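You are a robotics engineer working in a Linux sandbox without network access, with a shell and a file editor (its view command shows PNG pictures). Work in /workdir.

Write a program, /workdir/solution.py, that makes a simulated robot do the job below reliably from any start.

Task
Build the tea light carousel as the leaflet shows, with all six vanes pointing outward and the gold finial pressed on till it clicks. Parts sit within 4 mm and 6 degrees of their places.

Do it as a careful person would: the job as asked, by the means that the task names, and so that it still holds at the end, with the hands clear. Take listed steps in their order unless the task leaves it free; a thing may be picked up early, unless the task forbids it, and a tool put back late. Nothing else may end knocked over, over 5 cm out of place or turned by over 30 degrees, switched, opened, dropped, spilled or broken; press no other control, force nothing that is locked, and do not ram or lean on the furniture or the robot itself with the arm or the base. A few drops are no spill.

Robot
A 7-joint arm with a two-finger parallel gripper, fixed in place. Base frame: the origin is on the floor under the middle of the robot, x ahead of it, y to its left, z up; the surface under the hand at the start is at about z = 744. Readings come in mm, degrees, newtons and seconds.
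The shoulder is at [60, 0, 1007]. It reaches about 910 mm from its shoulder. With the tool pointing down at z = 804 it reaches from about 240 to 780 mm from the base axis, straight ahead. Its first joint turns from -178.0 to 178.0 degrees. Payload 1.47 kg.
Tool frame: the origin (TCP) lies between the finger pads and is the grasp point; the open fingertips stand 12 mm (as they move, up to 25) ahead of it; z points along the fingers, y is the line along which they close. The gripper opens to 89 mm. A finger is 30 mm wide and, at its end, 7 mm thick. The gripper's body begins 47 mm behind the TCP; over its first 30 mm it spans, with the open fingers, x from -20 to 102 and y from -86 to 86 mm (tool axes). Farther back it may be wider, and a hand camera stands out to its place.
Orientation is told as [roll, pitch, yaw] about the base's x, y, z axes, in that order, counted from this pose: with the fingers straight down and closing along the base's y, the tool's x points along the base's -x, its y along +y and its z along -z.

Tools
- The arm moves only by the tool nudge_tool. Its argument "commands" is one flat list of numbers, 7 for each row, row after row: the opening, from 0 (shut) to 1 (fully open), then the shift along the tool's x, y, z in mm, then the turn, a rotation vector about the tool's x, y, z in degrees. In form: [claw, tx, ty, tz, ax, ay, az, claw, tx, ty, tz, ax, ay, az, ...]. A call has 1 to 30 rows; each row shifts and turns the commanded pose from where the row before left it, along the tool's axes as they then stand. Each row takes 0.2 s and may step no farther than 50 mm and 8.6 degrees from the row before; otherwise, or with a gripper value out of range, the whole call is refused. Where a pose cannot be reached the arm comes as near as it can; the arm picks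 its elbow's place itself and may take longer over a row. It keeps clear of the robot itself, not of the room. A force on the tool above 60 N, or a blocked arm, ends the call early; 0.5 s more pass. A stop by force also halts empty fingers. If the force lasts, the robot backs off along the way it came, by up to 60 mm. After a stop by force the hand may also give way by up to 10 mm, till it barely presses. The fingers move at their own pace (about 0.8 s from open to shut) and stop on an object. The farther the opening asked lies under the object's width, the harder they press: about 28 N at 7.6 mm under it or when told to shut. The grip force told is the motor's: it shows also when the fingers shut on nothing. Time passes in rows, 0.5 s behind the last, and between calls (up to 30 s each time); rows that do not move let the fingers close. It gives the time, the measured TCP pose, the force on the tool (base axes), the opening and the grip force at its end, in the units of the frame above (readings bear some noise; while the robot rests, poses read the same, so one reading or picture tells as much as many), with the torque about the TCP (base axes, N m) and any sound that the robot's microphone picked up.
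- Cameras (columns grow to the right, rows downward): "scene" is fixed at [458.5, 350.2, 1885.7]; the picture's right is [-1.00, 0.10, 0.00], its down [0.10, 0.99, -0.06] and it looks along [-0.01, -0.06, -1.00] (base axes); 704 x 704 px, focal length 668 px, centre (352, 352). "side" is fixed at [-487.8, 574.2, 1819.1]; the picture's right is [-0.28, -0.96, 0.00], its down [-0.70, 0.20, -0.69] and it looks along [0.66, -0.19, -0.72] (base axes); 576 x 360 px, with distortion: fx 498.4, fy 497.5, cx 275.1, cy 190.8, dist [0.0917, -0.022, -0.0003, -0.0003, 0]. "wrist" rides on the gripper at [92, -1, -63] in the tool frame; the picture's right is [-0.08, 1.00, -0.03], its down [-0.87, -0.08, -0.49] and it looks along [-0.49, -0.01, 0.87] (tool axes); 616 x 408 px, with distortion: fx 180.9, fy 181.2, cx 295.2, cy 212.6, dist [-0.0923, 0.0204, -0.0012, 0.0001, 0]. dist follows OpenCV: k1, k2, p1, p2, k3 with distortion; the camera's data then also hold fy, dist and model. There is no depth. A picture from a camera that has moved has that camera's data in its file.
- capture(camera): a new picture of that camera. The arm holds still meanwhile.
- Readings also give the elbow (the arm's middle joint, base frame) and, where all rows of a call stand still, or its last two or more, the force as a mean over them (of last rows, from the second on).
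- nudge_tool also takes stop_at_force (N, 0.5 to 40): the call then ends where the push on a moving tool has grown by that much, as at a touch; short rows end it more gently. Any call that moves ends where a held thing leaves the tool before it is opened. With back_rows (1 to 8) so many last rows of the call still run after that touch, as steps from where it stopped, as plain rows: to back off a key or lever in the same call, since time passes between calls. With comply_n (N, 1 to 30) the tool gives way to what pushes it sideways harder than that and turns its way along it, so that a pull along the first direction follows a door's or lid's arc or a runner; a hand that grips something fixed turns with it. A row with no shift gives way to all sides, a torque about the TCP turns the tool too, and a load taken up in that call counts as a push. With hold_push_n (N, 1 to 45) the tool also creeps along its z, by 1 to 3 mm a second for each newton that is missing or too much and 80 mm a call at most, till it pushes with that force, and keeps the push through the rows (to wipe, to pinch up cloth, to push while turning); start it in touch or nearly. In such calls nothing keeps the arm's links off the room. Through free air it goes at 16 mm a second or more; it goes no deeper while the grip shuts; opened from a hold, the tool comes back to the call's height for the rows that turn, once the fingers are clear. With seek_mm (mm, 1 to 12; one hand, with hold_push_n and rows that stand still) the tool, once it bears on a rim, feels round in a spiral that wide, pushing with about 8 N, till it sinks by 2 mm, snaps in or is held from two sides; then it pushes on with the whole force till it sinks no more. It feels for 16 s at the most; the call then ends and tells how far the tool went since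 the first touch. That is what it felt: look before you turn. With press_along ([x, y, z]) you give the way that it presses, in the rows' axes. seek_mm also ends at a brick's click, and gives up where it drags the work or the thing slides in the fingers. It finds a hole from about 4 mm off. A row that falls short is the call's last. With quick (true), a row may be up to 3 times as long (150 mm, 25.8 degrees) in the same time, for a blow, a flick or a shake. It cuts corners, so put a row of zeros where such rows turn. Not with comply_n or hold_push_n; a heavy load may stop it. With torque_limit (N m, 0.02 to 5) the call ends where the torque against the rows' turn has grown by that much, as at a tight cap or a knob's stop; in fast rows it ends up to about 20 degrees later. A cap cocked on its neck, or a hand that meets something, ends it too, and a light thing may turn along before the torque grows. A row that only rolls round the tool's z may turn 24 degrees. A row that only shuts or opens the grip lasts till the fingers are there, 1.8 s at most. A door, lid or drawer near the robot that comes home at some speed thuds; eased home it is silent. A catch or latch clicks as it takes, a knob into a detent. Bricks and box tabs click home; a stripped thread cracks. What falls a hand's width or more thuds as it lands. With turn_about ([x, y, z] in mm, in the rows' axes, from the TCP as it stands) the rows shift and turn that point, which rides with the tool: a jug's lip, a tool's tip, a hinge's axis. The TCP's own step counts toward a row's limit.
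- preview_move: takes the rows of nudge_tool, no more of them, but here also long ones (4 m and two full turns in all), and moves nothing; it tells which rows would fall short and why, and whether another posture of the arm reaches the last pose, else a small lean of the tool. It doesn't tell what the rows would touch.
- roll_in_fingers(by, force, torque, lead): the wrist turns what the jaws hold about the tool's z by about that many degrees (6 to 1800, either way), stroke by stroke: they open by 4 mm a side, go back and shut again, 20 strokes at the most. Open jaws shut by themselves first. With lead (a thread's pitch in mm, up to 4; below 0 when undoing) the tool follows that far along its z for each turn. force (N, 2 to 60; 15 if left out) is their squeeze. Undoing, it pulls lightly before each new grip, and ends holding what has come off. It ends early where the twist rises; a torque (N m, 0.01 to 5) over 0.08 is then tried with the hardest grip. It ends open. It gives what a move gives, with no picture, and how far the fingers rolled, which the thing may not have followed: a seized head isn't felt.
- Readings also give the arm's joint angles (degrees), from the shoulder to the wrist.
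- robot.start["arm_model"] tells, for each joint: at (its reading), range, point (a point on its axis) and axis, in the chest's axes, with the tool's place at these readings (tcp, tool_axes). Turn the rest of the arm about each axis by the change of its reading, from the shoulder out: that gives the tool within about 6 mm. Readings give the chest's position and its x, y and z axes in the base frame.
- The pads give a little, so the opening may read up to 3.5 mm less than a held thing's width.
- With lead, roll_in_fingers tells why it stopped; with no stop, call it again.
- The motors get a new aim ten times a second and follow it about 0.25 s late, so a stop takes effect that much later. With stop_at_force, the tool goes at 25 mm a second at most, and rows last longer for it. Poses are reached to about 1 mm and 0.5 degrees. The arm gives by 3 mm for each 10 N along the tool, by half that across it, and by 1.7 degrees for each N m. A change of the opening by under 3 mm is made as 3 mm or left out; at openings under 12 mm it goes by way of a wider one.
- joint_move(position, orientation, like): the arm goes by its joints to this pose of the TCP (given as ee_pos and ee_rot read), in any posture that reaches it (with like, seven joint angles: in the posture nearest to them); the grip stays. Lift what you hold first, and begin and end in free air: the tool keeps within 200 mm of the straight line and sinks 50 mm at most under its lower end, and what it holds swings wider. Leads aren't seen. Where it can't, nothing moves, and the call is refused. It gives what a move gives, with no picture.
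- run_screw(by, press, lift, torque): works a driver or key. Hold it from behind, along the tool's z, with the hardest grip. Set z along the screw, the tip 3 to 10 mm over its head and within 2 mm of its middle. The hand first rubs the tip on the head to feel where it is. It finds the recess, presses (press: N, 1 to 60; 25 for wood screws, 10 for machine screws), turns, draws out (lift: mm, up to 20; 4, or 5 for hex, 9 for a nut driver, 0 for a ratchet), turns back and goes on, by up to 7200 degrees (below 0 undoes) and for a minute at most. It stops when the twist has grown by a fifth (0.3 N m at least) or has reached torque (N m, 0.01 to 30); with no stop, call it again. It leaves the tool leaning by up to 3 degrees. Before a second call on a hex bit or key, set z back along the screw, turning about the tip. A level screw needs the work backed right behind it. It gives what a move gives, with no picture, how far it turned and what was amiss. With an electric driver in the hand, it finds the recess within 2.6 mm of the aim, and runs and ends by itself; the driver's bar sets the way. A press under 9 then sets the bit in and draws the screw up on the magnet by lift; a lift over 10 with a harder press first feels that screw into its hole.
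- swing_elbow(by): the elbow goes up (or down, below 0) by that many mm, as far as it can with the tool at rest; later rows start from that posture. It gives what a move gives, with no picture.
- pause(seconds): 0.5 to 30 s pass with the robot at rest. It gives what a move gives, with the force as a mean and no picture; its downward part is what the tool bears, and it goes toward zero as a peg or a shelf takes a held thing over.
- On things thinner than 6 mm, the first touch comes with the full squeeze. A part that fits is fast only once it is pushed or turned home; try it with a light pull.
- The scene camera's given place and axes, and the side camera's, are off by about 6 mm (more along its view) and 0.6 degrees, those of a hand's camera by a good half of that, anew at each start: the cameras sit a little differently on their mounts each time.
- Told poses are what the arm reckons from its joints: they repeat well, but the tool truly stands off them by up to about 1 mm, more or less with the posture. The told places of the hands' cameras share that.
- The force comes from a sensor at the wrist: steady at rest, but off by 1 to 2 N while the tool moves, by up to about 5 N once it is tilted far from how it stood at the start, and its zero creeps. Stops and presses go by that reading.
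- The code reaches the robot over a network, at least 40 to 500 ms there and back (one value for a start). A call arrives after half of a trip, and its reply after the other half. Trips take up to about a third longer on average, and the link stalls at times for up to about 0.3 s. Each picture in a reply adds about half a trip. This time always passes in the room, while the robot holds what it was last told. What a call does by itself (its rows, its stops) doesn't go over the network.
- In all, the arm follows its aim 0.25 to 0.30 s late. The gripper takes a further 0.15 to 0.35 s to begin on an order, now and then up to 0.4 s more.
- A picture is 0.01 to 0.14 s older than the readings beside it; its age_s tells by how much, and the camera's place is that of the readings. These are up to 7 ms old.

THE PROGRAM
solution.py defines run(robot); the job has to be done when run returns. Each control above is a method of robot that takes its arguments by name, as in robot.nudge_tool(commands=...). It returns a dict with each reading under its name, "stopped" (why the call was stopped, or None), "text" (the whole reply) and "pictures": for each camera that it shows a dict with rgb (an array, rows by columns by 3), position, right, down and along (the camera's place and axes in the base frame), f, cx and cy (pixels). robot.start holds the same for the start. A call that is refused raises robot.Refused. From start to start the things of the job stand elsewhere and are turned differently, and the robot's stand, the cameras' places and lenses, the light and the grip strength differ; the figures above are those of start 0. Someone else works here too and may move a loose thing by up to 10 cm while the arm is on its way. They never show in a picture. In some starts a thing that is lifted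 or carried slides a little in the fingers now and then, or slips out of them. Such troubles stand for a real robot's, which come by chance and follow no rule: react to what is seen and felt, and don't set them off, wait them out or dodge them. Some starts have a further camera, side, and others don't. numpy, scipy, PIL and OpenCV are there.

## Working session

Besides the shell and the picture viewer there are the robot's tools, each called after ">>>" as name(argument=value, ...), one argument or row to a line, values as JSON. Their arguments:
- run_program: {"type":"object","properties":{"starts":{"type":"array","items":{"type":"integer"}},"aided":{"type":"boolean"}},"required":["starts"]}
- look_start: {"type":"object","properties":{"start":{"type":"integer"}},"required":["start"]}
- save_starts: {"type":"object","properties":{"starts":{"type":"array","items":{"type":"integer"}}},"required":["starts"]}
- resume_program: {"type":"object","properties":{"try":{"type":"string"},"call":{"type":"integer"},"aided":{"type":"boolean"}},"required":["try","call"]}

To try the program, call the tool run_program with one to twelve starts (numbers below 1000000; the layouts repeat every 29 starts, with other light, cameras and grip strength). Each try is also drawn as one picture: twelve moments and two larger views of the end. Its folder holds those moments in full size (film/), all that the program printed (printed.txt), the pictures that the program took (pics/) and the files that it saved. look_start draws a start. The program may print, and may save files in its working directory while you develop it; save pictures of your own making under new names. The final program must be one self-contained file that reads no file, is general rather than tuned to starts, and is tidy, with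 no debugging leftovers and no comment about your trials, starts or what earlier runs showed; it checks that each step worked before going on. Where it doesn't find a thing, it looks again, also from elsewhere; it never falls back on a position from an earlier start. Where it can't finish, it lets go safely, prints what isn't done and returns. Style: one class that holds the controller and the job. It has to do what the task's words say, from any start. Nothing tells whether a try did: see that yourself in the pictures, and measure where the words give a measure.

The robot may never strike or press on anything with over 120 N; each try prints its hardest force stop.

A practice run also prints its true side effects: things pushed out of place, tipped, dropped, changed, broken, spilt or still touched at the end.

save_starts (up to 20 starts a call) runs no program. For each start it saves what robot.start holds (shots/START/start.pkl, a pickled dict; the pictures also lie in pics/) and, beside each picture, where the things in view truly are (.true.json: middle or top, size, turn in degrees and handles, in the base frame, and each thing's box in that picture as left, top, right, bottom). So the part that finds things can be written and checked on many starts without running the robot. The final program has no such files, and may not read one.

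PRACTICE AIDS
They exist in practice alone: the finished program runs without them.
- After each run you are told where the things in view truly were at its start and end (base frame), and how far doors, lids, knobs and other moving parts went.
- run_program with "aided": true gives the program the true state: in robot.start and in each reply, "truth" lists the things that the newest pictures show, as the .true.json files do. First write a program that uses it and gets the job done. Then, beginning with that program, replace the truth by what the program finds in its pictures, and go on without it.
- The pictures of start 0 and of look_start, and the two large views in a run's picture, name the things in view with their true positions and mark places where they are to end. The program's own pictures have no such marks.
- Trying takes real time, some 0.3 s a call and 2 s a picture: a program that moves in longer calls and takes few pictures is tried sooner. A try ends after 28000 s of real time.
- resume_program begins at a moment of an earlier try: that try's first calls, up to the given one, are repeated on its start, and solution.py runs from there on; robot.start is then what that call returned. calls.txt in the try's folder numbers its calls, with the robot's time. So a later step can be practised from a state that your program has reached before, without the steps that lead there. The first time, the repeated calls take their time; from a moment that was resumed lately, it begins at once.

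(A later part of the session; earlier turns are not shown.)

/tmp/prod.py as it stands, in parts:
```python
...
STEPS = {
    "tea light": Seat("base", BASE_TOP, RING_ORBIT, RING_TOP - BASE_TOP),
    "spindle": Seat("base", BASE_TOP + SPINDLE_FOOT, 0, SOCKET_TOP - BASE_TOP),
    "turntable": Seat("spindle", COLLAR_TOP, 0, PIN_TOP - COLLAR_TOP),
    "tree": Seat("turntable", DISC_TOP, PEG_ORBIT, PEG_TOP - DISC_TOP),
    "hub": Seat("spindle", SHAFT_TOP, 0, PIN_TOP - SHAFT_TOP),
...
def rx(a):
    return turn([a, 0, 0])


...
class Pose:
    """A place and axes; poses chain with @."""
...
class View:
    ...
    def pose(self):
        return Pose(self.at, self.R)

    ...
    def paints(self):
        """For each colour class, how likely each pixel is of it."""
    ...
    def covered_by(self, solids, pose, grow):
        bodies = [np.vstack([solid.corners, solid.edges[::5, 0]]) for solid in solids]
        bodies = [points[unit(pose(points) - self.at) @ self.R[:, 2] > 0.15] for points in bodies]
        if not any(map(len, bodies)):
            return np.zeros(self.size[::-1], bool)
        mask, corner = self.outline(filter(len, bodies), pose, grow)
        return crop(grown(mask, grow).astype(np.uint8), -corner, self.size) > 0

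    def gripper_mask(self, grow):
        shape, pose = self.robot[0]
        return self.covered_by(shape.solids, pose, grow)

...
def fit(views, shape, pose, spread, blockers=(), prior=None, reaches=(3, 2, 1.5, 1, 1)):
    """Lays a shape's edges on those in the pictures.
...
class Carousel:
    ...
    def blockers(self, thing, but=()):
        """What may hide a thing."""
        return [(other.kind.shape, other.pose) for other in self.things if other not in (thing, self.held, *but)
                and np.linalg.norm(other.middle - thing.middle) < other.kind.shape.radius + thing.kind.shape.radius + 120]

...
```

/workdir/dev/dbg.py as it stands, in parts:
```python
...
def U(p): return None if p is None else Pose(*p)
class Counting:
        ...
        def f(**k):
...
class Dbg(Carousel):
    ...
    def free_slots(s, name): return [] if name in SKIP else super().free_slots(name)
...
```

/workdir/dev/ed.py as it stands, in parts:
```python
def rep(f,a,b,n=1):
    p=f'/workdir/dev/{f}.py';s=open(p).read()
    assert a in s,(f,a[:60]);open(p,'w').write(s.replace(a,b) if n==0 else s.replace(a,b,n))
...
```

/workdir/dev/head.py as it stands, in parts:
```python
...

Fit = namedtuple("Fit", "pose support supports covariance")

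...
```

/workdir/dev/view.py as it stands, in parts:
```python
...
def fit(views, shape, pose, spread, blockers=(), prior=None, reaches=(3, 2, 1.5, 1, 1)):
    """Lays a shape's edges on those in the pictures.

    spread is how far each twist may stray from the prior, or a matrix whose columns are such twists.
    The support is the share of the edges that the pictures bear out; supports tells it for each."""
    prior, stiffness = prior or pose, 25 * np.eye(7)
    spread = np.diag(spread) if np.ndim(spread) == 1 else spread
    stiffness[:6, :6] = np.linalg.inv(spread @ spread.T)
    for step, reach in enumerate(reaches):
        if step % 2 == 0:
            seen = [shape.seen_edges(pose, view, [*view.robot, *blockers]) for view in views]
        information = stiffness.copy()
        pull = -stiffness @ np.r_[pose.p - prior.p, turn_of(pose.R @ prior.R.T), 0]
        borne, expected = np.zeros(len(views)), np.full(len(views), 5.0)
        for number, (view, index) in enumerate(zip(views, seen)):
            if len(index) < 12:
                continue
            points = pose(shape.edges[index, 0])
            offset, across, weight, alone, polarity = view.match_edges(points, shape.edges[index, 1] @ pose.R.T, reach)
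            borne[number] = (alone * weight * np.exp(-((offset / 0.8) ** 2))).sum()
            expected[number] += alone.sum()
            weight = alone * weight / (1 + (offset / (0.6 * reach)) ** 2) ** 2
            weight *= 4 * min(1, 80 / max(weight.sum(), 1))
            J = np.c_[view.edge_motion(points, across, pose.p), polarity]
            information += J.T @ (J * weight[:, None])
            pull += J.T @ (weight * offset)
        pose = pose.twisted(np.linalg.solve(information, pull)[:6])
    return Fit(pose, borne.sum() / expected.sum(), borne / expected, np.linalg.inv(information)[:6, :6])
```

```bash
cd /workdir; dev/q 023 | cut -c1-140 | head -150; ls runs | tail -12; head -8 dev/dbg.py
```

```text
## 023_start14
fini 90 PD; vane  ! 233 ['heard: thud, thud'] [-0.1, -0.1, -0.1]
vane 234 SIMDROP 77.13 310.0
vane 248 recognise vane {} True 0.84 [383. 404. 782.] [-0.93 -9.83 20.07] 0.932
vane  ! 269 ['heard: thud, thud'] [-0.3, -0.4, 0.0]
vane 274 seat 0.11 [ 0.74 -1.06 -0.61] [ 1.06 -1.89 1.19]
vane 280 recognise vane {} True 0.51 [565. 240. 752.] [ 19.53 42.68 -200.04] -0.68
vane 280 DRAG [565.38 240.03 751.53]
vane vane (3 to go): the vane cannot be reached.
vane 291 recognise vane {} True 0.46 [514. 228. 752.] [-51.5 -11.56 -0. ] -0.68
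vane 291 DRAG [513.88 228.47 751.53]
vane vane (3 to go): the vane cannot be reached.
vane 303 recognise vane {} True 0.938 [514. 347. 764.] [ 0.36 118.62 11.98] 0.9
vane 314 PD; vane 366 inhand False [-0.82 0.03 0.01] [-2.31 -0.11 0.01]
vane 395 PD; vane END None cpu 96 real 788
## 023_start15
vane 128 inhand False [-1.01 -0.23 -0.45] [-2.26 1.07 0.26]
vane 216 PD; vane  ! 237 ['heard: thud'] [0.1, -0.3, 1.0]
vane 238 SIMDROP 65.53 284.58
vane 258 recognise vane {} True 0.86 [ 495. -124. 751.] [-20.53 -4.79 -11.51] 0.17
vane 258 DRAG [ 495.12 -123.53 750.62]
vane vane (3 to go): the vane cannot be reached.
vane 275 recognise vane {} True 0.82 [ 495. -123. 751.] [-20.07 -4.65 -11.51] 0.17
vane 275 DRAG [ 495.04 -123.36 750.62]
vane vane (3 to go): the vane cannot be reached.
vane 293 recognise vane {} True 0.9 [ 503. -131. 780.] [-25.82 -13.53 18.12] 0.87
vane 293 DRAG [ 503.2 -130.96 780.25]
vane vane (3 to go): the vane cannot be reached.
vane 302 DRAG [ 503.26 -131.14 780.25]
vane vane (3 to go): the vane cannot be reached.
vane Not done: vane (3 to go) and the steps after it.
vane END vane (3 to go) cpu 74 real 550
## 023_start18
fini 87 PD; vane 178 feel False off [ 0.45 0.43 10.56] F [-0.4, -0.9, 0.6]
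vane 179 feel False off [0.45 0.13 9.46] F [-1.0, -1.2, 0.8]
vane  ! 185 left the tool ['heard: thud'] [0.2, -0.6, -0.1]
vane  ! 186 ['heard: thud'] [0.2, -0.6, 0.2]
vane  ! 237 ['heard: thud'] [0.3, -0.6, -0.3]
vane 238 SIMDROP 89.81 314.87
vane 261 PD; vane 277 PD; vane 290 recognise vane {} True 0.936 [232. 488. 762.] [-5.17 25.53 1.18] 0.84
vane 323 DRAG [646. 374.31 760.83]
vane 342 inhand False [0.15 1.04 0.22] [-3.94 1.23 0.21]
vane 343 PD; vane  ! 420 left the tool [] [0.2, -1.0, 0.6]
vane END None cpu 104 real 838
## 023_start19
vane 129 PD; vane  ! 240 ['heard: thud'] [-0.8, 0.0, -0.2]
vane 241 SIMDROP 86.97 315.61
vane 265 PD; vane 282 PD; vane 294 recognise vane {} True 1.04 [578. 224. 767.] [ 5.38 -22.17 0.02] 0.86
vane 303 PD; vane 348 PD; vane 392 PD; vane END None cpu 89 real 806
## 023_start9
 7 sight 0.5 [ 540.22 -115.61 718.46] [-0.35 -0.14 29.69]
vane  ! 219 ['heard: thud'] [-0.1, 0.1, -0.5]
vane 220 SIMDROP 94.68 309.67
vane 242 recognise vane {} False 0.12 [476. 231. 762.] [0. 0. 0.] 0.999
vane vane (3 to go): a vane is not where it was seen.
vane 279 feel False off [ 1.1 -0.83 3.82] F [0.1, 0.1, 1.0]
vane 292 recognise vane {} False 0.11 [477. 231. 762.] [0. 0. 0.] 0.999
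vane vane (2 to go): a vane is not where it was seen.
vane 316 recognise vane {} True 0.71 [597. -52. 748.] [ 28.61 -12.44 -1.35] 0.914
vane 316 DRAG [597.26 -52.24 747.81]
vane vane (2 to go): the vane cannot be reached.
vane 327 DRAG [595.28 -49.37 737.88]
vane vane (2 to go): the vane cannot be reached.
vane 338 DRAG [597.57 -49.16 737.88]
vane vane (2 to go): the vane cannot be reached.
vane 348 DRAG [597.09 -47.98 737.88]
vane vane (2 to go): the vane cannot be reached.
vane 359 DRAG [601.3 -50.66 746.48]
vane vane (2 to go): the vane cannot be reached.
vane Not done: vane (2 to go) and the steps after it.
vane END vane (2 to go) cpu 91 real 669
022_start14
022_start15
022_start16
022_start17
022_start18
022_start19
022_start9
023_start14
023_start15
023_start18
023_start19
023_start9
import pickle, time, os, traceback
np.set_printoptions(suppress=True, precision=2, linewidth=200)
UPTO = None; TRIES = 6; SKIP = (); DROPS = {}; NEAR = (40, 160)
def P(p): return None if p is None else (p.p, p.R)
def U(p): return None if p is None else Pose(*p)
class Counting:
    def __init__(s, r): s.r, s.n, s.start, s.Refused = r, 0, r.start, r.Refused
    def __getattr__(s, name):
```

```bash
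cd /workdir; dev/ends 23
```

```text
(no output)
```

View /workdir/v/a.png

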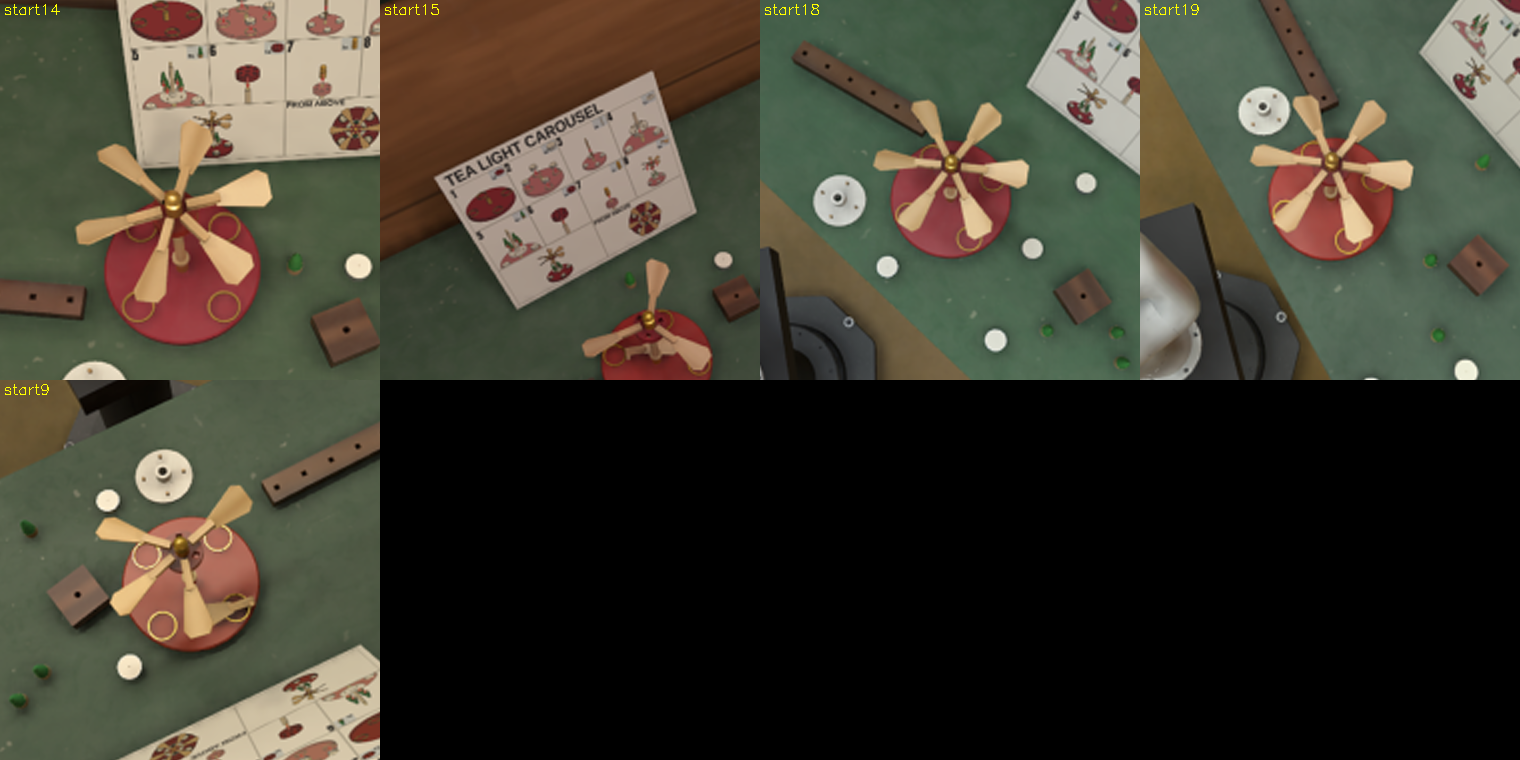

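```bash
cd /workdir; cat > dev/slips <<'E'
#!/usr/bin/env python3
import glob,re,sys
lo=int(sys.argv[1]) if sys.argv[1:] else 0
for d in sorted(glob.glob('/workdir/runs/*')):
    if int(d.split('/')[-1][:3])<lo: continue
    try: L=open(d+'/printed.txt').read().split('\n')
    except: continue
    C={}
    for l in open(d+'/calls.txt'):
        m=re.match(r'\s*(\d+)',l)
        if m: C[int(m.group(1))]=l.strip()
    g=None;sim=False;picks=0
    for i,l in enumerate(L):
        m=re.match(r'(\d+) (\d+)s +fingers (\S+) (\S+) (\S+)',l)
        if m and float(m.group(5))>1.2: g=(int(m.group(1)),int(m.group(2)));sim=False;picks+=1
        if 'SIMDROP' in l: sim=True
        m=re.match(r'(?:  ! )?(\d+) ',l)
        if m: n=int(m.group(1))
        if 'left the fingers' in l and not sim: print(d.split('/')[-1],l.split('the ')[1].split(' left')[0],'pick',picks,'grip',g,'n',n,C.get(n,'')[:50])
E
chmod +x dev/slips; dev/slips; head -5 runs/023_start9/calls.txt; sed -n 170,188p runs/023_start18/calls.txt | cut -c1-150
```

```text
011_start4 tea light pick 1 grip (43, 83) n 44 44 85.8 s nudge_tool
015_start6 tree pick 7 grip (170, 316) n 173 173 322.6 s nudge_tool
020_start6 hub pick 11 grip (287, 527) n 290 290 532.7 s nudge_tool
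020_start6 vane pick 19 grip (489, 894) n 491 491 896.4 s nudge_tool
021_start11 vane pick 14 grip (422, 716) n 423 423 715.6 s capture
021_start11 vane pick 19 grip (610, 1062) n 615 615 1070.7 s nudge_tool
022_start13 vane pick 16 grip (561, 1089) n 563 563 1091.8 s nudge_tool
022_start13 vane pick 20 grip (658, 1270) n 661 661 1276.2 s nudge_tool
022_start16 tea light pick 2 grip (74, 157) n 76 76 160.4 s nudge_tool
022_start16 tree pick 9 grip (270, 542) n 273 273 548.1 s nudge_tool
022_start16 vane pick 15 grip (440, 894) n 451 451 914.8 s nudge_tool
023_start18 vane pick 6 grip (166, 276) n 186 186 311.2 s nudge_tool
023_start18 vane pick 15 grip (418, 722) n 420 420 724.3 s nudge_tool
1 2.4 s joint_move
2 4.4 s joint_move
3 6.3 s joint_move
4 6.6 s capture
5 17.5 s joint_move
170 286.2 s nudge_tool
171 287.4 s nudge_tool
172 289.3 s nudge_tool
173 289.4 s capture
174 291.8 s nudge_tool
175 291.9 s capture
176 295.2 s nudge_tool
177 295.3 s capture
178 298.6 s nudge_tool
179 300.6 s nudge_tool
180 302.0 s nudge_tool
181 304.2 s nudge_tool
182 304.3 s capture
183 306.7 s nudge_tool
184 306.8 s capture
185 310.0 s nudge_tool
186 311.2 s nudge_tool
187 312.4 s nudge_tool
188 313.5 s nudge_tool
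```

```bash
cd /workdir; dev/w 22 16 436 470; echo; dev/w 23 18 160 200; echo; dev/w 23 14 232 276
```

```text
436 recognise vane {} True 1.02 [408. 383. 775.] [ 0.09 -0.33 0.06] 0.999
436 plan True 3.45 az 7 z [-0.03 -0. -1. ] gc 2.4 cpu 0.9
439 feel True off [ 0.45 -0.12 0.53] F [0.8, -0.4, 0.1]
440 fingers 0.0 10.4 25.7 F [0.7, -0.5, 0.2]
448 inhand True [-0.32 -0.1 0.21] [-0.88 -2.42 0.29] [-0.14 0.16] 0.66
448 bearer [-0.4 -0.21 0.69] [ 0.5 -0.13 -0.35] tilt [-0.11 0.06] [0.86 0.84]
450 inhand False [-0.09 -0.02 0.1 ] [-0.9 -0.48 -0.1 ] [0.01 0.02] 0.62
450 bearer [ 0. -0.03 0.08] [ 0.05 -0.08 0.01] tilt [-0.19 0.02] [0.85 0.82 0.81]
! 451 stopped in row 1: the held thing left the tool ['heard: thud, thud'] [1.0, -0.1, -0.4]
vane (6 to go): the vane left the fingers.
455 feel True off [-0.81 -0.12 0.4 ] F [0.4, -0.1, 0.0]
458 survey {}
458 ===== vane
458 plan True inf cpu 0.3
458 plan False 8.45 az -39 z [ 0.09 0.17 -0.98] gc 6.0 cpu 0.5
464 recognise vane {} True 0.85 [590. 129. 763.] [ 1.3 -1.88 2.39] 0.88
464 plan True 6.44 az -40 z [ 0.22 0.3 -0.93] gc 3.8 cpu 2.3
467 recognise vane {} True 0.984 [589. 129. 763.] [-0.15 0.01 -0.03] 0.88
467 plan True 6.42 az -40 z [ 0.22 0.3 -0.93] gc 3.8 cpu 2.3
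470 feel True off [ 0.12 0.44 -0.59] F [0.0, -0.4, -0.4]

162 recognise vane {} True 1.07 [393. 449. 773.] [-0.02 -0.06 0.01] 0.999
162 plan True 5.96 az 46 z [-0.02 -0.03 -1. ] gc 1.9 cpu 0.6
165 feel True off [-0.35 0.18 0.73] F [0.4, -0.3, -0.2]
166 fingers 0.0 10.5 28.1 F [0.5, -0.3, -0.2]
173 inhand True [-0.27 0.27 0.57] [-0.98 -4.57 0.1 ] [-0.27 0.36] 0.82
175 bearer [-0.19 -0.3 0.34] [-0.39 0.35 -1.07] tilt [0.68 0.54] [0.75 0.79]
177 inhand True [ 0.03 -0.22 0.5 ] [ 2.15 -0.78 0.04] [-0.32 0.26] 0.78
177 bearer [-0.09 -0.1 0.03] [-0.14 0.13 -0.11] tilt [0.81 0.68] [0.75 0.79 0.68]
178 feel False off [ 0.45 0.43 10.56] F [-0.4, -0.9, 0.6]
179 feel False off [0.45 0.13 9.46] F [-1.0, -1.2, 0.8]
184 bearer [ 0. 0.59 -0.11] [ 0.04 -0.29 2.65] tilt [0.49 0.67] [0.71 0.82]
! 185 stopped in row 8: the held thing left the tool ['heard: thud'] [0.2, -0.6, -0.1]
! 186 ['heard: thud'] [0.2, -0.6, 0.2]
vane (5 to go): the vane left the fingers.
189 feel True off [-0. -0.24 0.73] F [0.1, -0.5, -0.1]
192 survey {}
192 ===== vane
192 plan True 11.44 az -64 z [ 0.63 0.2 -0.75] gc 2.9 cpu 0.6
198 recognise vane {} True 1.02 [556. 7. 761.] [-0.88 -0.45 1.87] 0.86
198 plan True 9.77 az 110 z [ 0.49 -0.14 -0.86] gc 2.8 cpu 1.5

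! 233 ['heard: thud, thud'] [-0.1, -0.1, -0.1]
234 SIMDROP 77.13 310.0
vane (3 to go): the vane left the fingers.
238 feel True off [-0.79 0.35 -0.94] F [-0.1, -0.3, -0.1]
241 survey {}
241 ===== vane
241 plan True inf cpu 0.2
241 plan False inf cpu 0.3
248 recognise vane {} True 0.84 [383. 404. 782.] [-0.93 -9.83 20.07] 0.932
248 plan True 11.09 az -99 z [-0.31 0.19 -0.93] gc 2.4 cpu 1.4
251 recognise vane {} True 0.945 [383. 404. 782.] [-0.02 -0.13 -0.04] 0.932
251 plan True 10.6 az -99 z [-0.31 0.19 -0.93] gc 2.4 cpu 1.3
254 feel True off [-0.3 0.31 0.41] F [0.4, 0.0, 0.1]
255 fingers 0.0 10.5 20.8 F [0.2, -0.2, 0.1]
256 inhand False [-0.57 -0.11 0.1 ] [-1.41 -0.22 0.13]
265 bearer [-0.17 -0.32 0.29] [-0.07 -0.35 -0.62] tilt [0.9 0.07] [0.7 0.63]
267 bearer [-0.15 -0.32 -0.34] [-0.34 0.48 -0.09] tilt [1.38 0.41] [0.66 0.62 0.56]
268 feel True off [ 0.24 -0.44 1.31] F [-0.4, -0.3, 2.0]
! 269 ['heard: thud, thud'] [-0.3, -0.4, 0.0]
269 fingers 15.36 15.5 0.0 F [-0.3, -0.4, 0.0]
274 bearer [ 0.33 -0.09 -0.2 ] [ 0.26 -0.5 -0.06] tilt [0.88 0.15] [0.72 0.64]
274 seat 0.11 [ 0.74 -1.06 -0.61] [ 1.06 -1.89 1.19]
274 ===== vane
274 plan True 14.6 az 144 z [ 0.08 -0.11 -0.99] gc 2.3 cpu 0.5
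```

```bash
cd /workdir; dev/x "
R=Run((23,14));print([(n,e['by']) for n,e in R.L.items() if 230<n<282])
many([(23,18,177,None,60),(23,18,182,None,60),(23,18,184,None,60)]+[(23,14,n,'hub',75) for n in [n for n in R.L if 256<n<275][-5:]],380)"
```

```text
[(241, 'overviews'), (245, 'look_from_beside'), (248, 'approach'), (251, 'approach'), (253, 'grip'), (256, 'look_at_hold'), (263, 'look_at_hold'), (265, 'look_at_hold'), (267, 'look_at_hold'), (271, 'check_seat'), (274, 'look_from_beside'), (277, 'look_from_beside'), (280, 'approach')]
```

View /workdir/v/a.png

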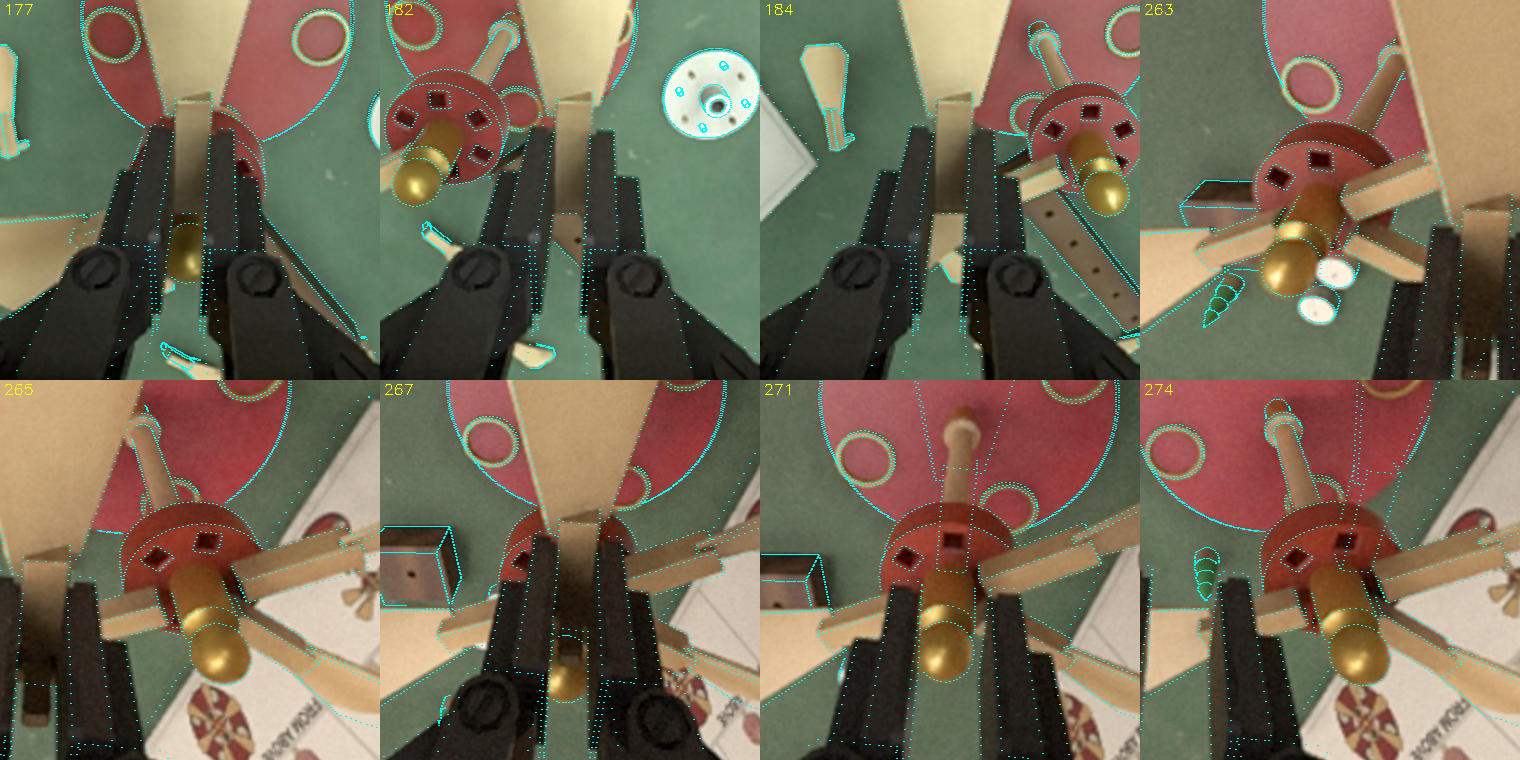

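```bash
cd /workdir; cat dev/t8.py; dev/x "
many([(23,14,n,'vane',75) for n in (245,248,251,253)],380)"
```

```text
def rec(r,s,n,name):
    R=Run((r,s));K=list(R.L);i=K.index(n);k=i
    while R.L[K[k]]['by']!='look_from_beside': k-=1
    views=[R.at(m)[1] for m in K[k:i+1]];j,v=R.at(n)
    t=min(j.loose(name),key=lambda t:np.linalg.norm(t.middle-j.tool([0,0,90])))
    t0=time.time();ok=Carousel.recognise(j,t,views)
    print(s,n,ok,round(j.score,2),t.pose.p-j.level*UP,'tilt',round(np.degrees(np.arccos(t.pose.R[2,2]))),'%.1fs'%(time.time()-t0))
    return j,t,overlay(v,[(t.kind.shape,t.pose)],v.project(t.middle),70*v.pixels_per_mm(t.middle),300)
```

View /workdir/v/a.png

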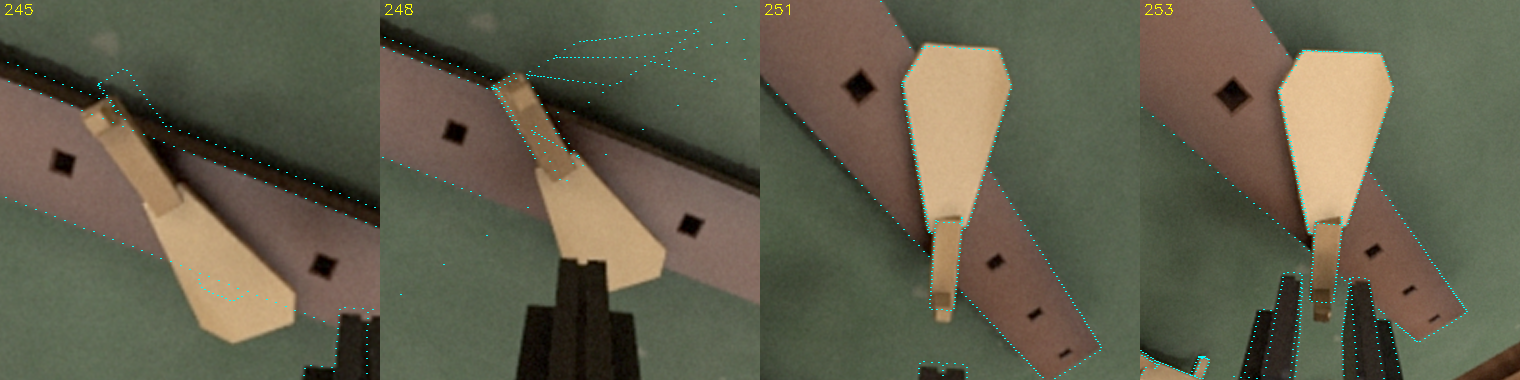

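```bash
cd /workdir; python3 - <<'E'
exec(open('dev/ed.py').read())
rep('head','Fit = namedtuple("Fit", "pose support supports covariance")','Fit = namedtuple("Fit", "pose support supports edges covariance")')
rep('view','borne / expected, np.linalg','borne / expected, expected.sum(), np.linalg')
E
cat dev/ed.py; cat > dev/t9.py <<'E'
from multiprocessing import Pool
def one(d):
    r,s=int(d.split('/')[-1][:3]),d.split('start')[-1];out=[]
    R=Run((r,s));K=list(R.L)
    for i,n in enumerate(K):
        if R.L[n]['by']!='approach': continue
        k=i
        while R.L[K[k]]['by']!='look_from_beside': k-=1
        j,v=R.at(n,'after');tool=U(R.L[n]['before']['tool'])
        T=[t for t in j.things if not t.bearer and t.name in STEPS]
        t=min(T,key=lambda t:np.linalg.norm((t.pose([10,0,0])-tool([0,0,70]))))
        if t.name!='vane' or j.free_slots('finial'): continue
        views=[R.at(m)[1] for m in K[k:i+1]]
        F=[fit(views,t.kind.shape,t.pose@Pose(R=rx(a)),[1]*6,j.blockers(t),reaches=(1.5,1,1)) for a in (0,180)]
        e=[(f.support-0.45)*f.edges for f in F]
        out.append((r,s,n,len(views),round(t.pose.R[2,2],2),round(F[0].support,2),round(F[1].support,2),round(F[1].edges-F[0].edges),round(e[0]-e[1],1)))
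    return out
A=sum(Pool(8).map(one,[d for d in sorted(glob.glob('/workdir/runs/02[0-3]*'))]),[])
rack=[a[-1] for a in A if a[4]>0.99];print(len(rack),np.sort(rack)[:10],np.median(rack))
for a in A:
    if a[4]<=0.99 and a[-1]<12: print(a)
print(len(A))
E
nproc; dev/x "exec(open('dev/t9.py').read())"
```

```text
def rep(f,a,b,n=1):
    p=f'/workdir/dev/{f}.py';s=open(p).read()
    assert a in s,(f,a[:60]);open(p,'w').write(s.replace(a,b) if n==0 else s.replace(a,b,n))
def meth(f,name,new):
    """replace a def (method or function) by new text"""
    import re
    p=f'/workdir/dev/{f}.py';s=open(p).read()
    m=re.search(r'^( *)def '+name+r'\(',s,re.M);assert m,name
    e=re.search(r'\n\n+(?= {0,%d}\S)'%len(m.group(1)),s[m.start():])
    end=m.start()+e.start() if e else len(s.rstrip('\n'))
    open(p,'w').write(s[:m.start()]+new.strip('\n')+s[end:])
2multiprocessing.pool.RemoteTraceback: 
"""
Traceback (most recent call last):
  File "<string>", line 8, in one
IndexError: list index out of range
"""

The above exception was the direct cause of the following exception:

Traceback (most recent call last):
  File "<string>", line 2, in <module>
    exec(open('dev/t9.py').read())
    ~~~~^^^^^^^^^^^^^^^^^^^^^^^^^^
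  File "<string>", line 18, in <module>
IndexError: list index out of range
```

```bash
cd /workdir; sed -i 's/02\[0-3\]/02[2-3]/; s/Pool(8)/Pool(2)/' dev/t9.py; time dev/x "exec(open('dev/t9.py').read())"
```

```text
11 [24.2 26.2 28.3 29.3 29.3 29.4 30.5 30.9 31.3 33.8] 29.4
(22, '19', 384, 2, np.float64(0.86), np.float64(0.46), np.float64(0.46), -13, np.float64(0.5))
(23, '14', 248, 2, np.float64(0.93), np.float64(0.75), np.float64(0.69), 50, np.float64(3.3))
(23, '14', 251, 3, np.float64(0.93), np.float64(0.73), np.float64(0.69), 75, np.float64(-0.5))
(23, '14', 280, 2, np.float64(-0.68), np.float64(0.38), np.float64(0.45), -29, np.float64(-12.6))
(23, '14', 291, 2, np.float64(-0.68), np.float64(0.32), np.float64(0.36), -18, np.float64(-9.2))
(23, '15', 258, 2, np.float64(0.17), np.float64(0.68), np.float64(0.68), 0, np.float64(-0.0))
(23, '15', 275, 2, np.float64(0.17), np.float64(0.66), np.float64(0.66), 0, np.float64(-0.0))
(23, '15', 302, 2, np.float64(0.87), np.float64(0.85), np.float64(0.79), 29, np.float64(11.7))
(23, '18', 252, 2, np.float64(-0.97), np.float64(0.78), np.float64(0.78), -33, np.float64(11.4))
(23, '18', 271, 2, np.float64(-0.97), np.float64(0.8), np.float64(0.82), -36, np.float64(7.9))
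(23, '19', 276, 2, np.float64(-0.97), np.float64(0.69), np.float64(0.75), -61, np.float64(-3.1))
(23, '9', 292, 2, np.float64(0.86), np.float64(0.66), np.float64(0.68), -5, np.float64(-0.6))
(23, '9', 316, 2, np.float64(0.91), np.float64(0.52), np.float64(0.48), 37, np.float64(0.9))
(23, '9', 327, 2, np.float64(0.17), np.float64(0.8), np.float64(0.78), 14, np.float64(-2.2))
(23, '9', 338, 2, np.float64(0.17), np.float64(0.7), np.float64(0.65), 18, np.float64(2.4))
(23, '9', 348, 2, np.float64(0.17), np.float64(0.78), np.float64(0.74), 11, np.float64(1.6))
(23, '9', 359, 2, np.float64(0.88), np.float64(0.76), np.float64(0.7), 19, np.float64(4.1))
154
real	0m52.524s
user	1m35.228s
sys	0m0.491s
```

```bash
cd /workdir; python3 - <<'E'
exec(open('dev/ed.py').read())
rep('head','pose support supports edges covariance','pose support supports covariance')
rep('view','borne / expected, expected.sum(), np.linalg','borne / expected, np.linalg')
s=open('dev/t9.py').read()
a=s.index("        F=[fit");b=s.index("    return out")
s=s[:a]+'''        stem,peg,blade=t.kind.shape.solids;e=[];N=[]
        for a in (0,180):
            p=t.pose@Pose(R=rx(a));px=np.concatenate([(v.paints['wood']+0*v.paints['brown'])[v.covered_by([peg],p,0)&~v.covered_by([stem,blade],p,1)&~v.gripper_mask(2)] for v in views])
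            e.append((px-0.35).sum());N.append((len(px),round(float(px.mean()),2) if len(px) else 0))
        out.append((r,s,n,len(views),round(float(t.pose.R[2,2]),2),N,round(float(e[0]-e[1]),1)))
'''+s[b:]
open('dev/t9.py','w').write(s.replace('a[-1]<12','a[-1]<8'))
E
dev/x "exec(open('dev/t9.py').read())"
```

```text
11 [14.9 16.5 24.3 26.  27.3 30.9 36.5 37.9 38.3 39.4] 30.9
(22, '15', 367, 2, 0.86, [(0, 0), (65, 0.27)], 5.0)
(22, '19', 384, 2, 0.86, [(67, 0.12), (63, 0.04)], 4.1)
(22, '19', 424, 2, 0.86, [(40, 0.23), (2, 0.1)], -4.4)
(22, '19', 576, 2, 0.84, [(0, 0), (10, 0.0)], 3.5)
(22, '9', 470, 2, 0.86, [(19, 0.35), (0, 0)], -0.0)
(22, '9', 473, 3, 0.86, [(21, 0.28), (20, 0.0)], 5.6)
(22, '9', 500, 2, 0.86, [(21, 0.1), (0, 0)], -5.1)
(22, '9', 610, 2, 0.86, [(18, 0.59), (14, 0.19)], 6.7)
(23, '14', 248, 2, 0.93, [(0, 0), (0, 0)], 0.0)
(23, '14', 251, 3, 0.93, [(0, 0), (54, 0.85)], -26.9)
(23, '14', 280, 2, -0.68, [(38, 0.0), (25, 0.01)], -4.7)
(23, '14', 291, 2, -0.68, [(78, 0.0), (60, 0.0)], -6.2)
(23, '15', 123, 2, 0.86, [(0, 0), (71, 0.27)], 5.5)
(23, '15', 258, 2, 0.17, [(41, 0.02), (43, 0.72)], -29.4)
(23, '15', 275, 2, 0.17, [(41, 0.01), (46, 0.69)], -29.3)
(23, '15', 293, 2, 0.87, [(6, 0.77), (0, 0)], 2.5)
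(23, '15', 302, 2, 0.87, [(0, 0), (1, 0.02)], 0.3)
(23, '18', 198, 2, 0.86, [(34, 0.3), (14, 0.0)], 3.2)
(23, '18', 271, 2, -0.97, [(0, 0), (0, 0)], 0.0)
(23, '18', 323, 2, 0.86, [(0, 0), (0, 0)], 0.0)
(23, '19', 141, 2, 0.86, [(40, 0.15), (11, 0.01)], -4.3)
(23, '19', 144, 3, 0.86, [(55, 0.24), (11, 0.01)], -2.1)
(23, '19', 199, 2, 0.86, [(27, 0.14), (0, 0)], -5.7)
(23, '19', 204, 3, 0.86, [(24, 0.18), (18, 0.0)], 2.1)
(23, '19', 276, 2, -0.97, [(0, 0), (0, 0)], 0.0)
(23, '19', 386, 2, 0.86, [(0, 0), (12, 0.02)], 4.0)
(23, '9', 184, 2, 0.86, [(17, 0.12), (3, 0.02)], -2.9)
(23, '9', 242, 2, 0.86, [(111, 0.49), (20, 0.86)], 4.9)
(23, '9', 292, 2, 0.86, [(0, 0), (0, 0)], 0.0)
(23, '9', 316, 2, 0.91, [(0, 0), (0, 0)], 0.0)
(23, '9', 327, 2, 0.17, [(28, 0.0), (29, 0.05)], -1.1)
(23, '9', 338, 2, 0.17, [(26, 0.0), (35, 0.05)], 1.5)
(23, '9', 348, 2, 0.17, [(14, 0.0), (12, 0.03)], -1.0)
(23, '9', 359, 2, 0.88, [(0, 0), (1, 0.45)], -0.1)
154
```

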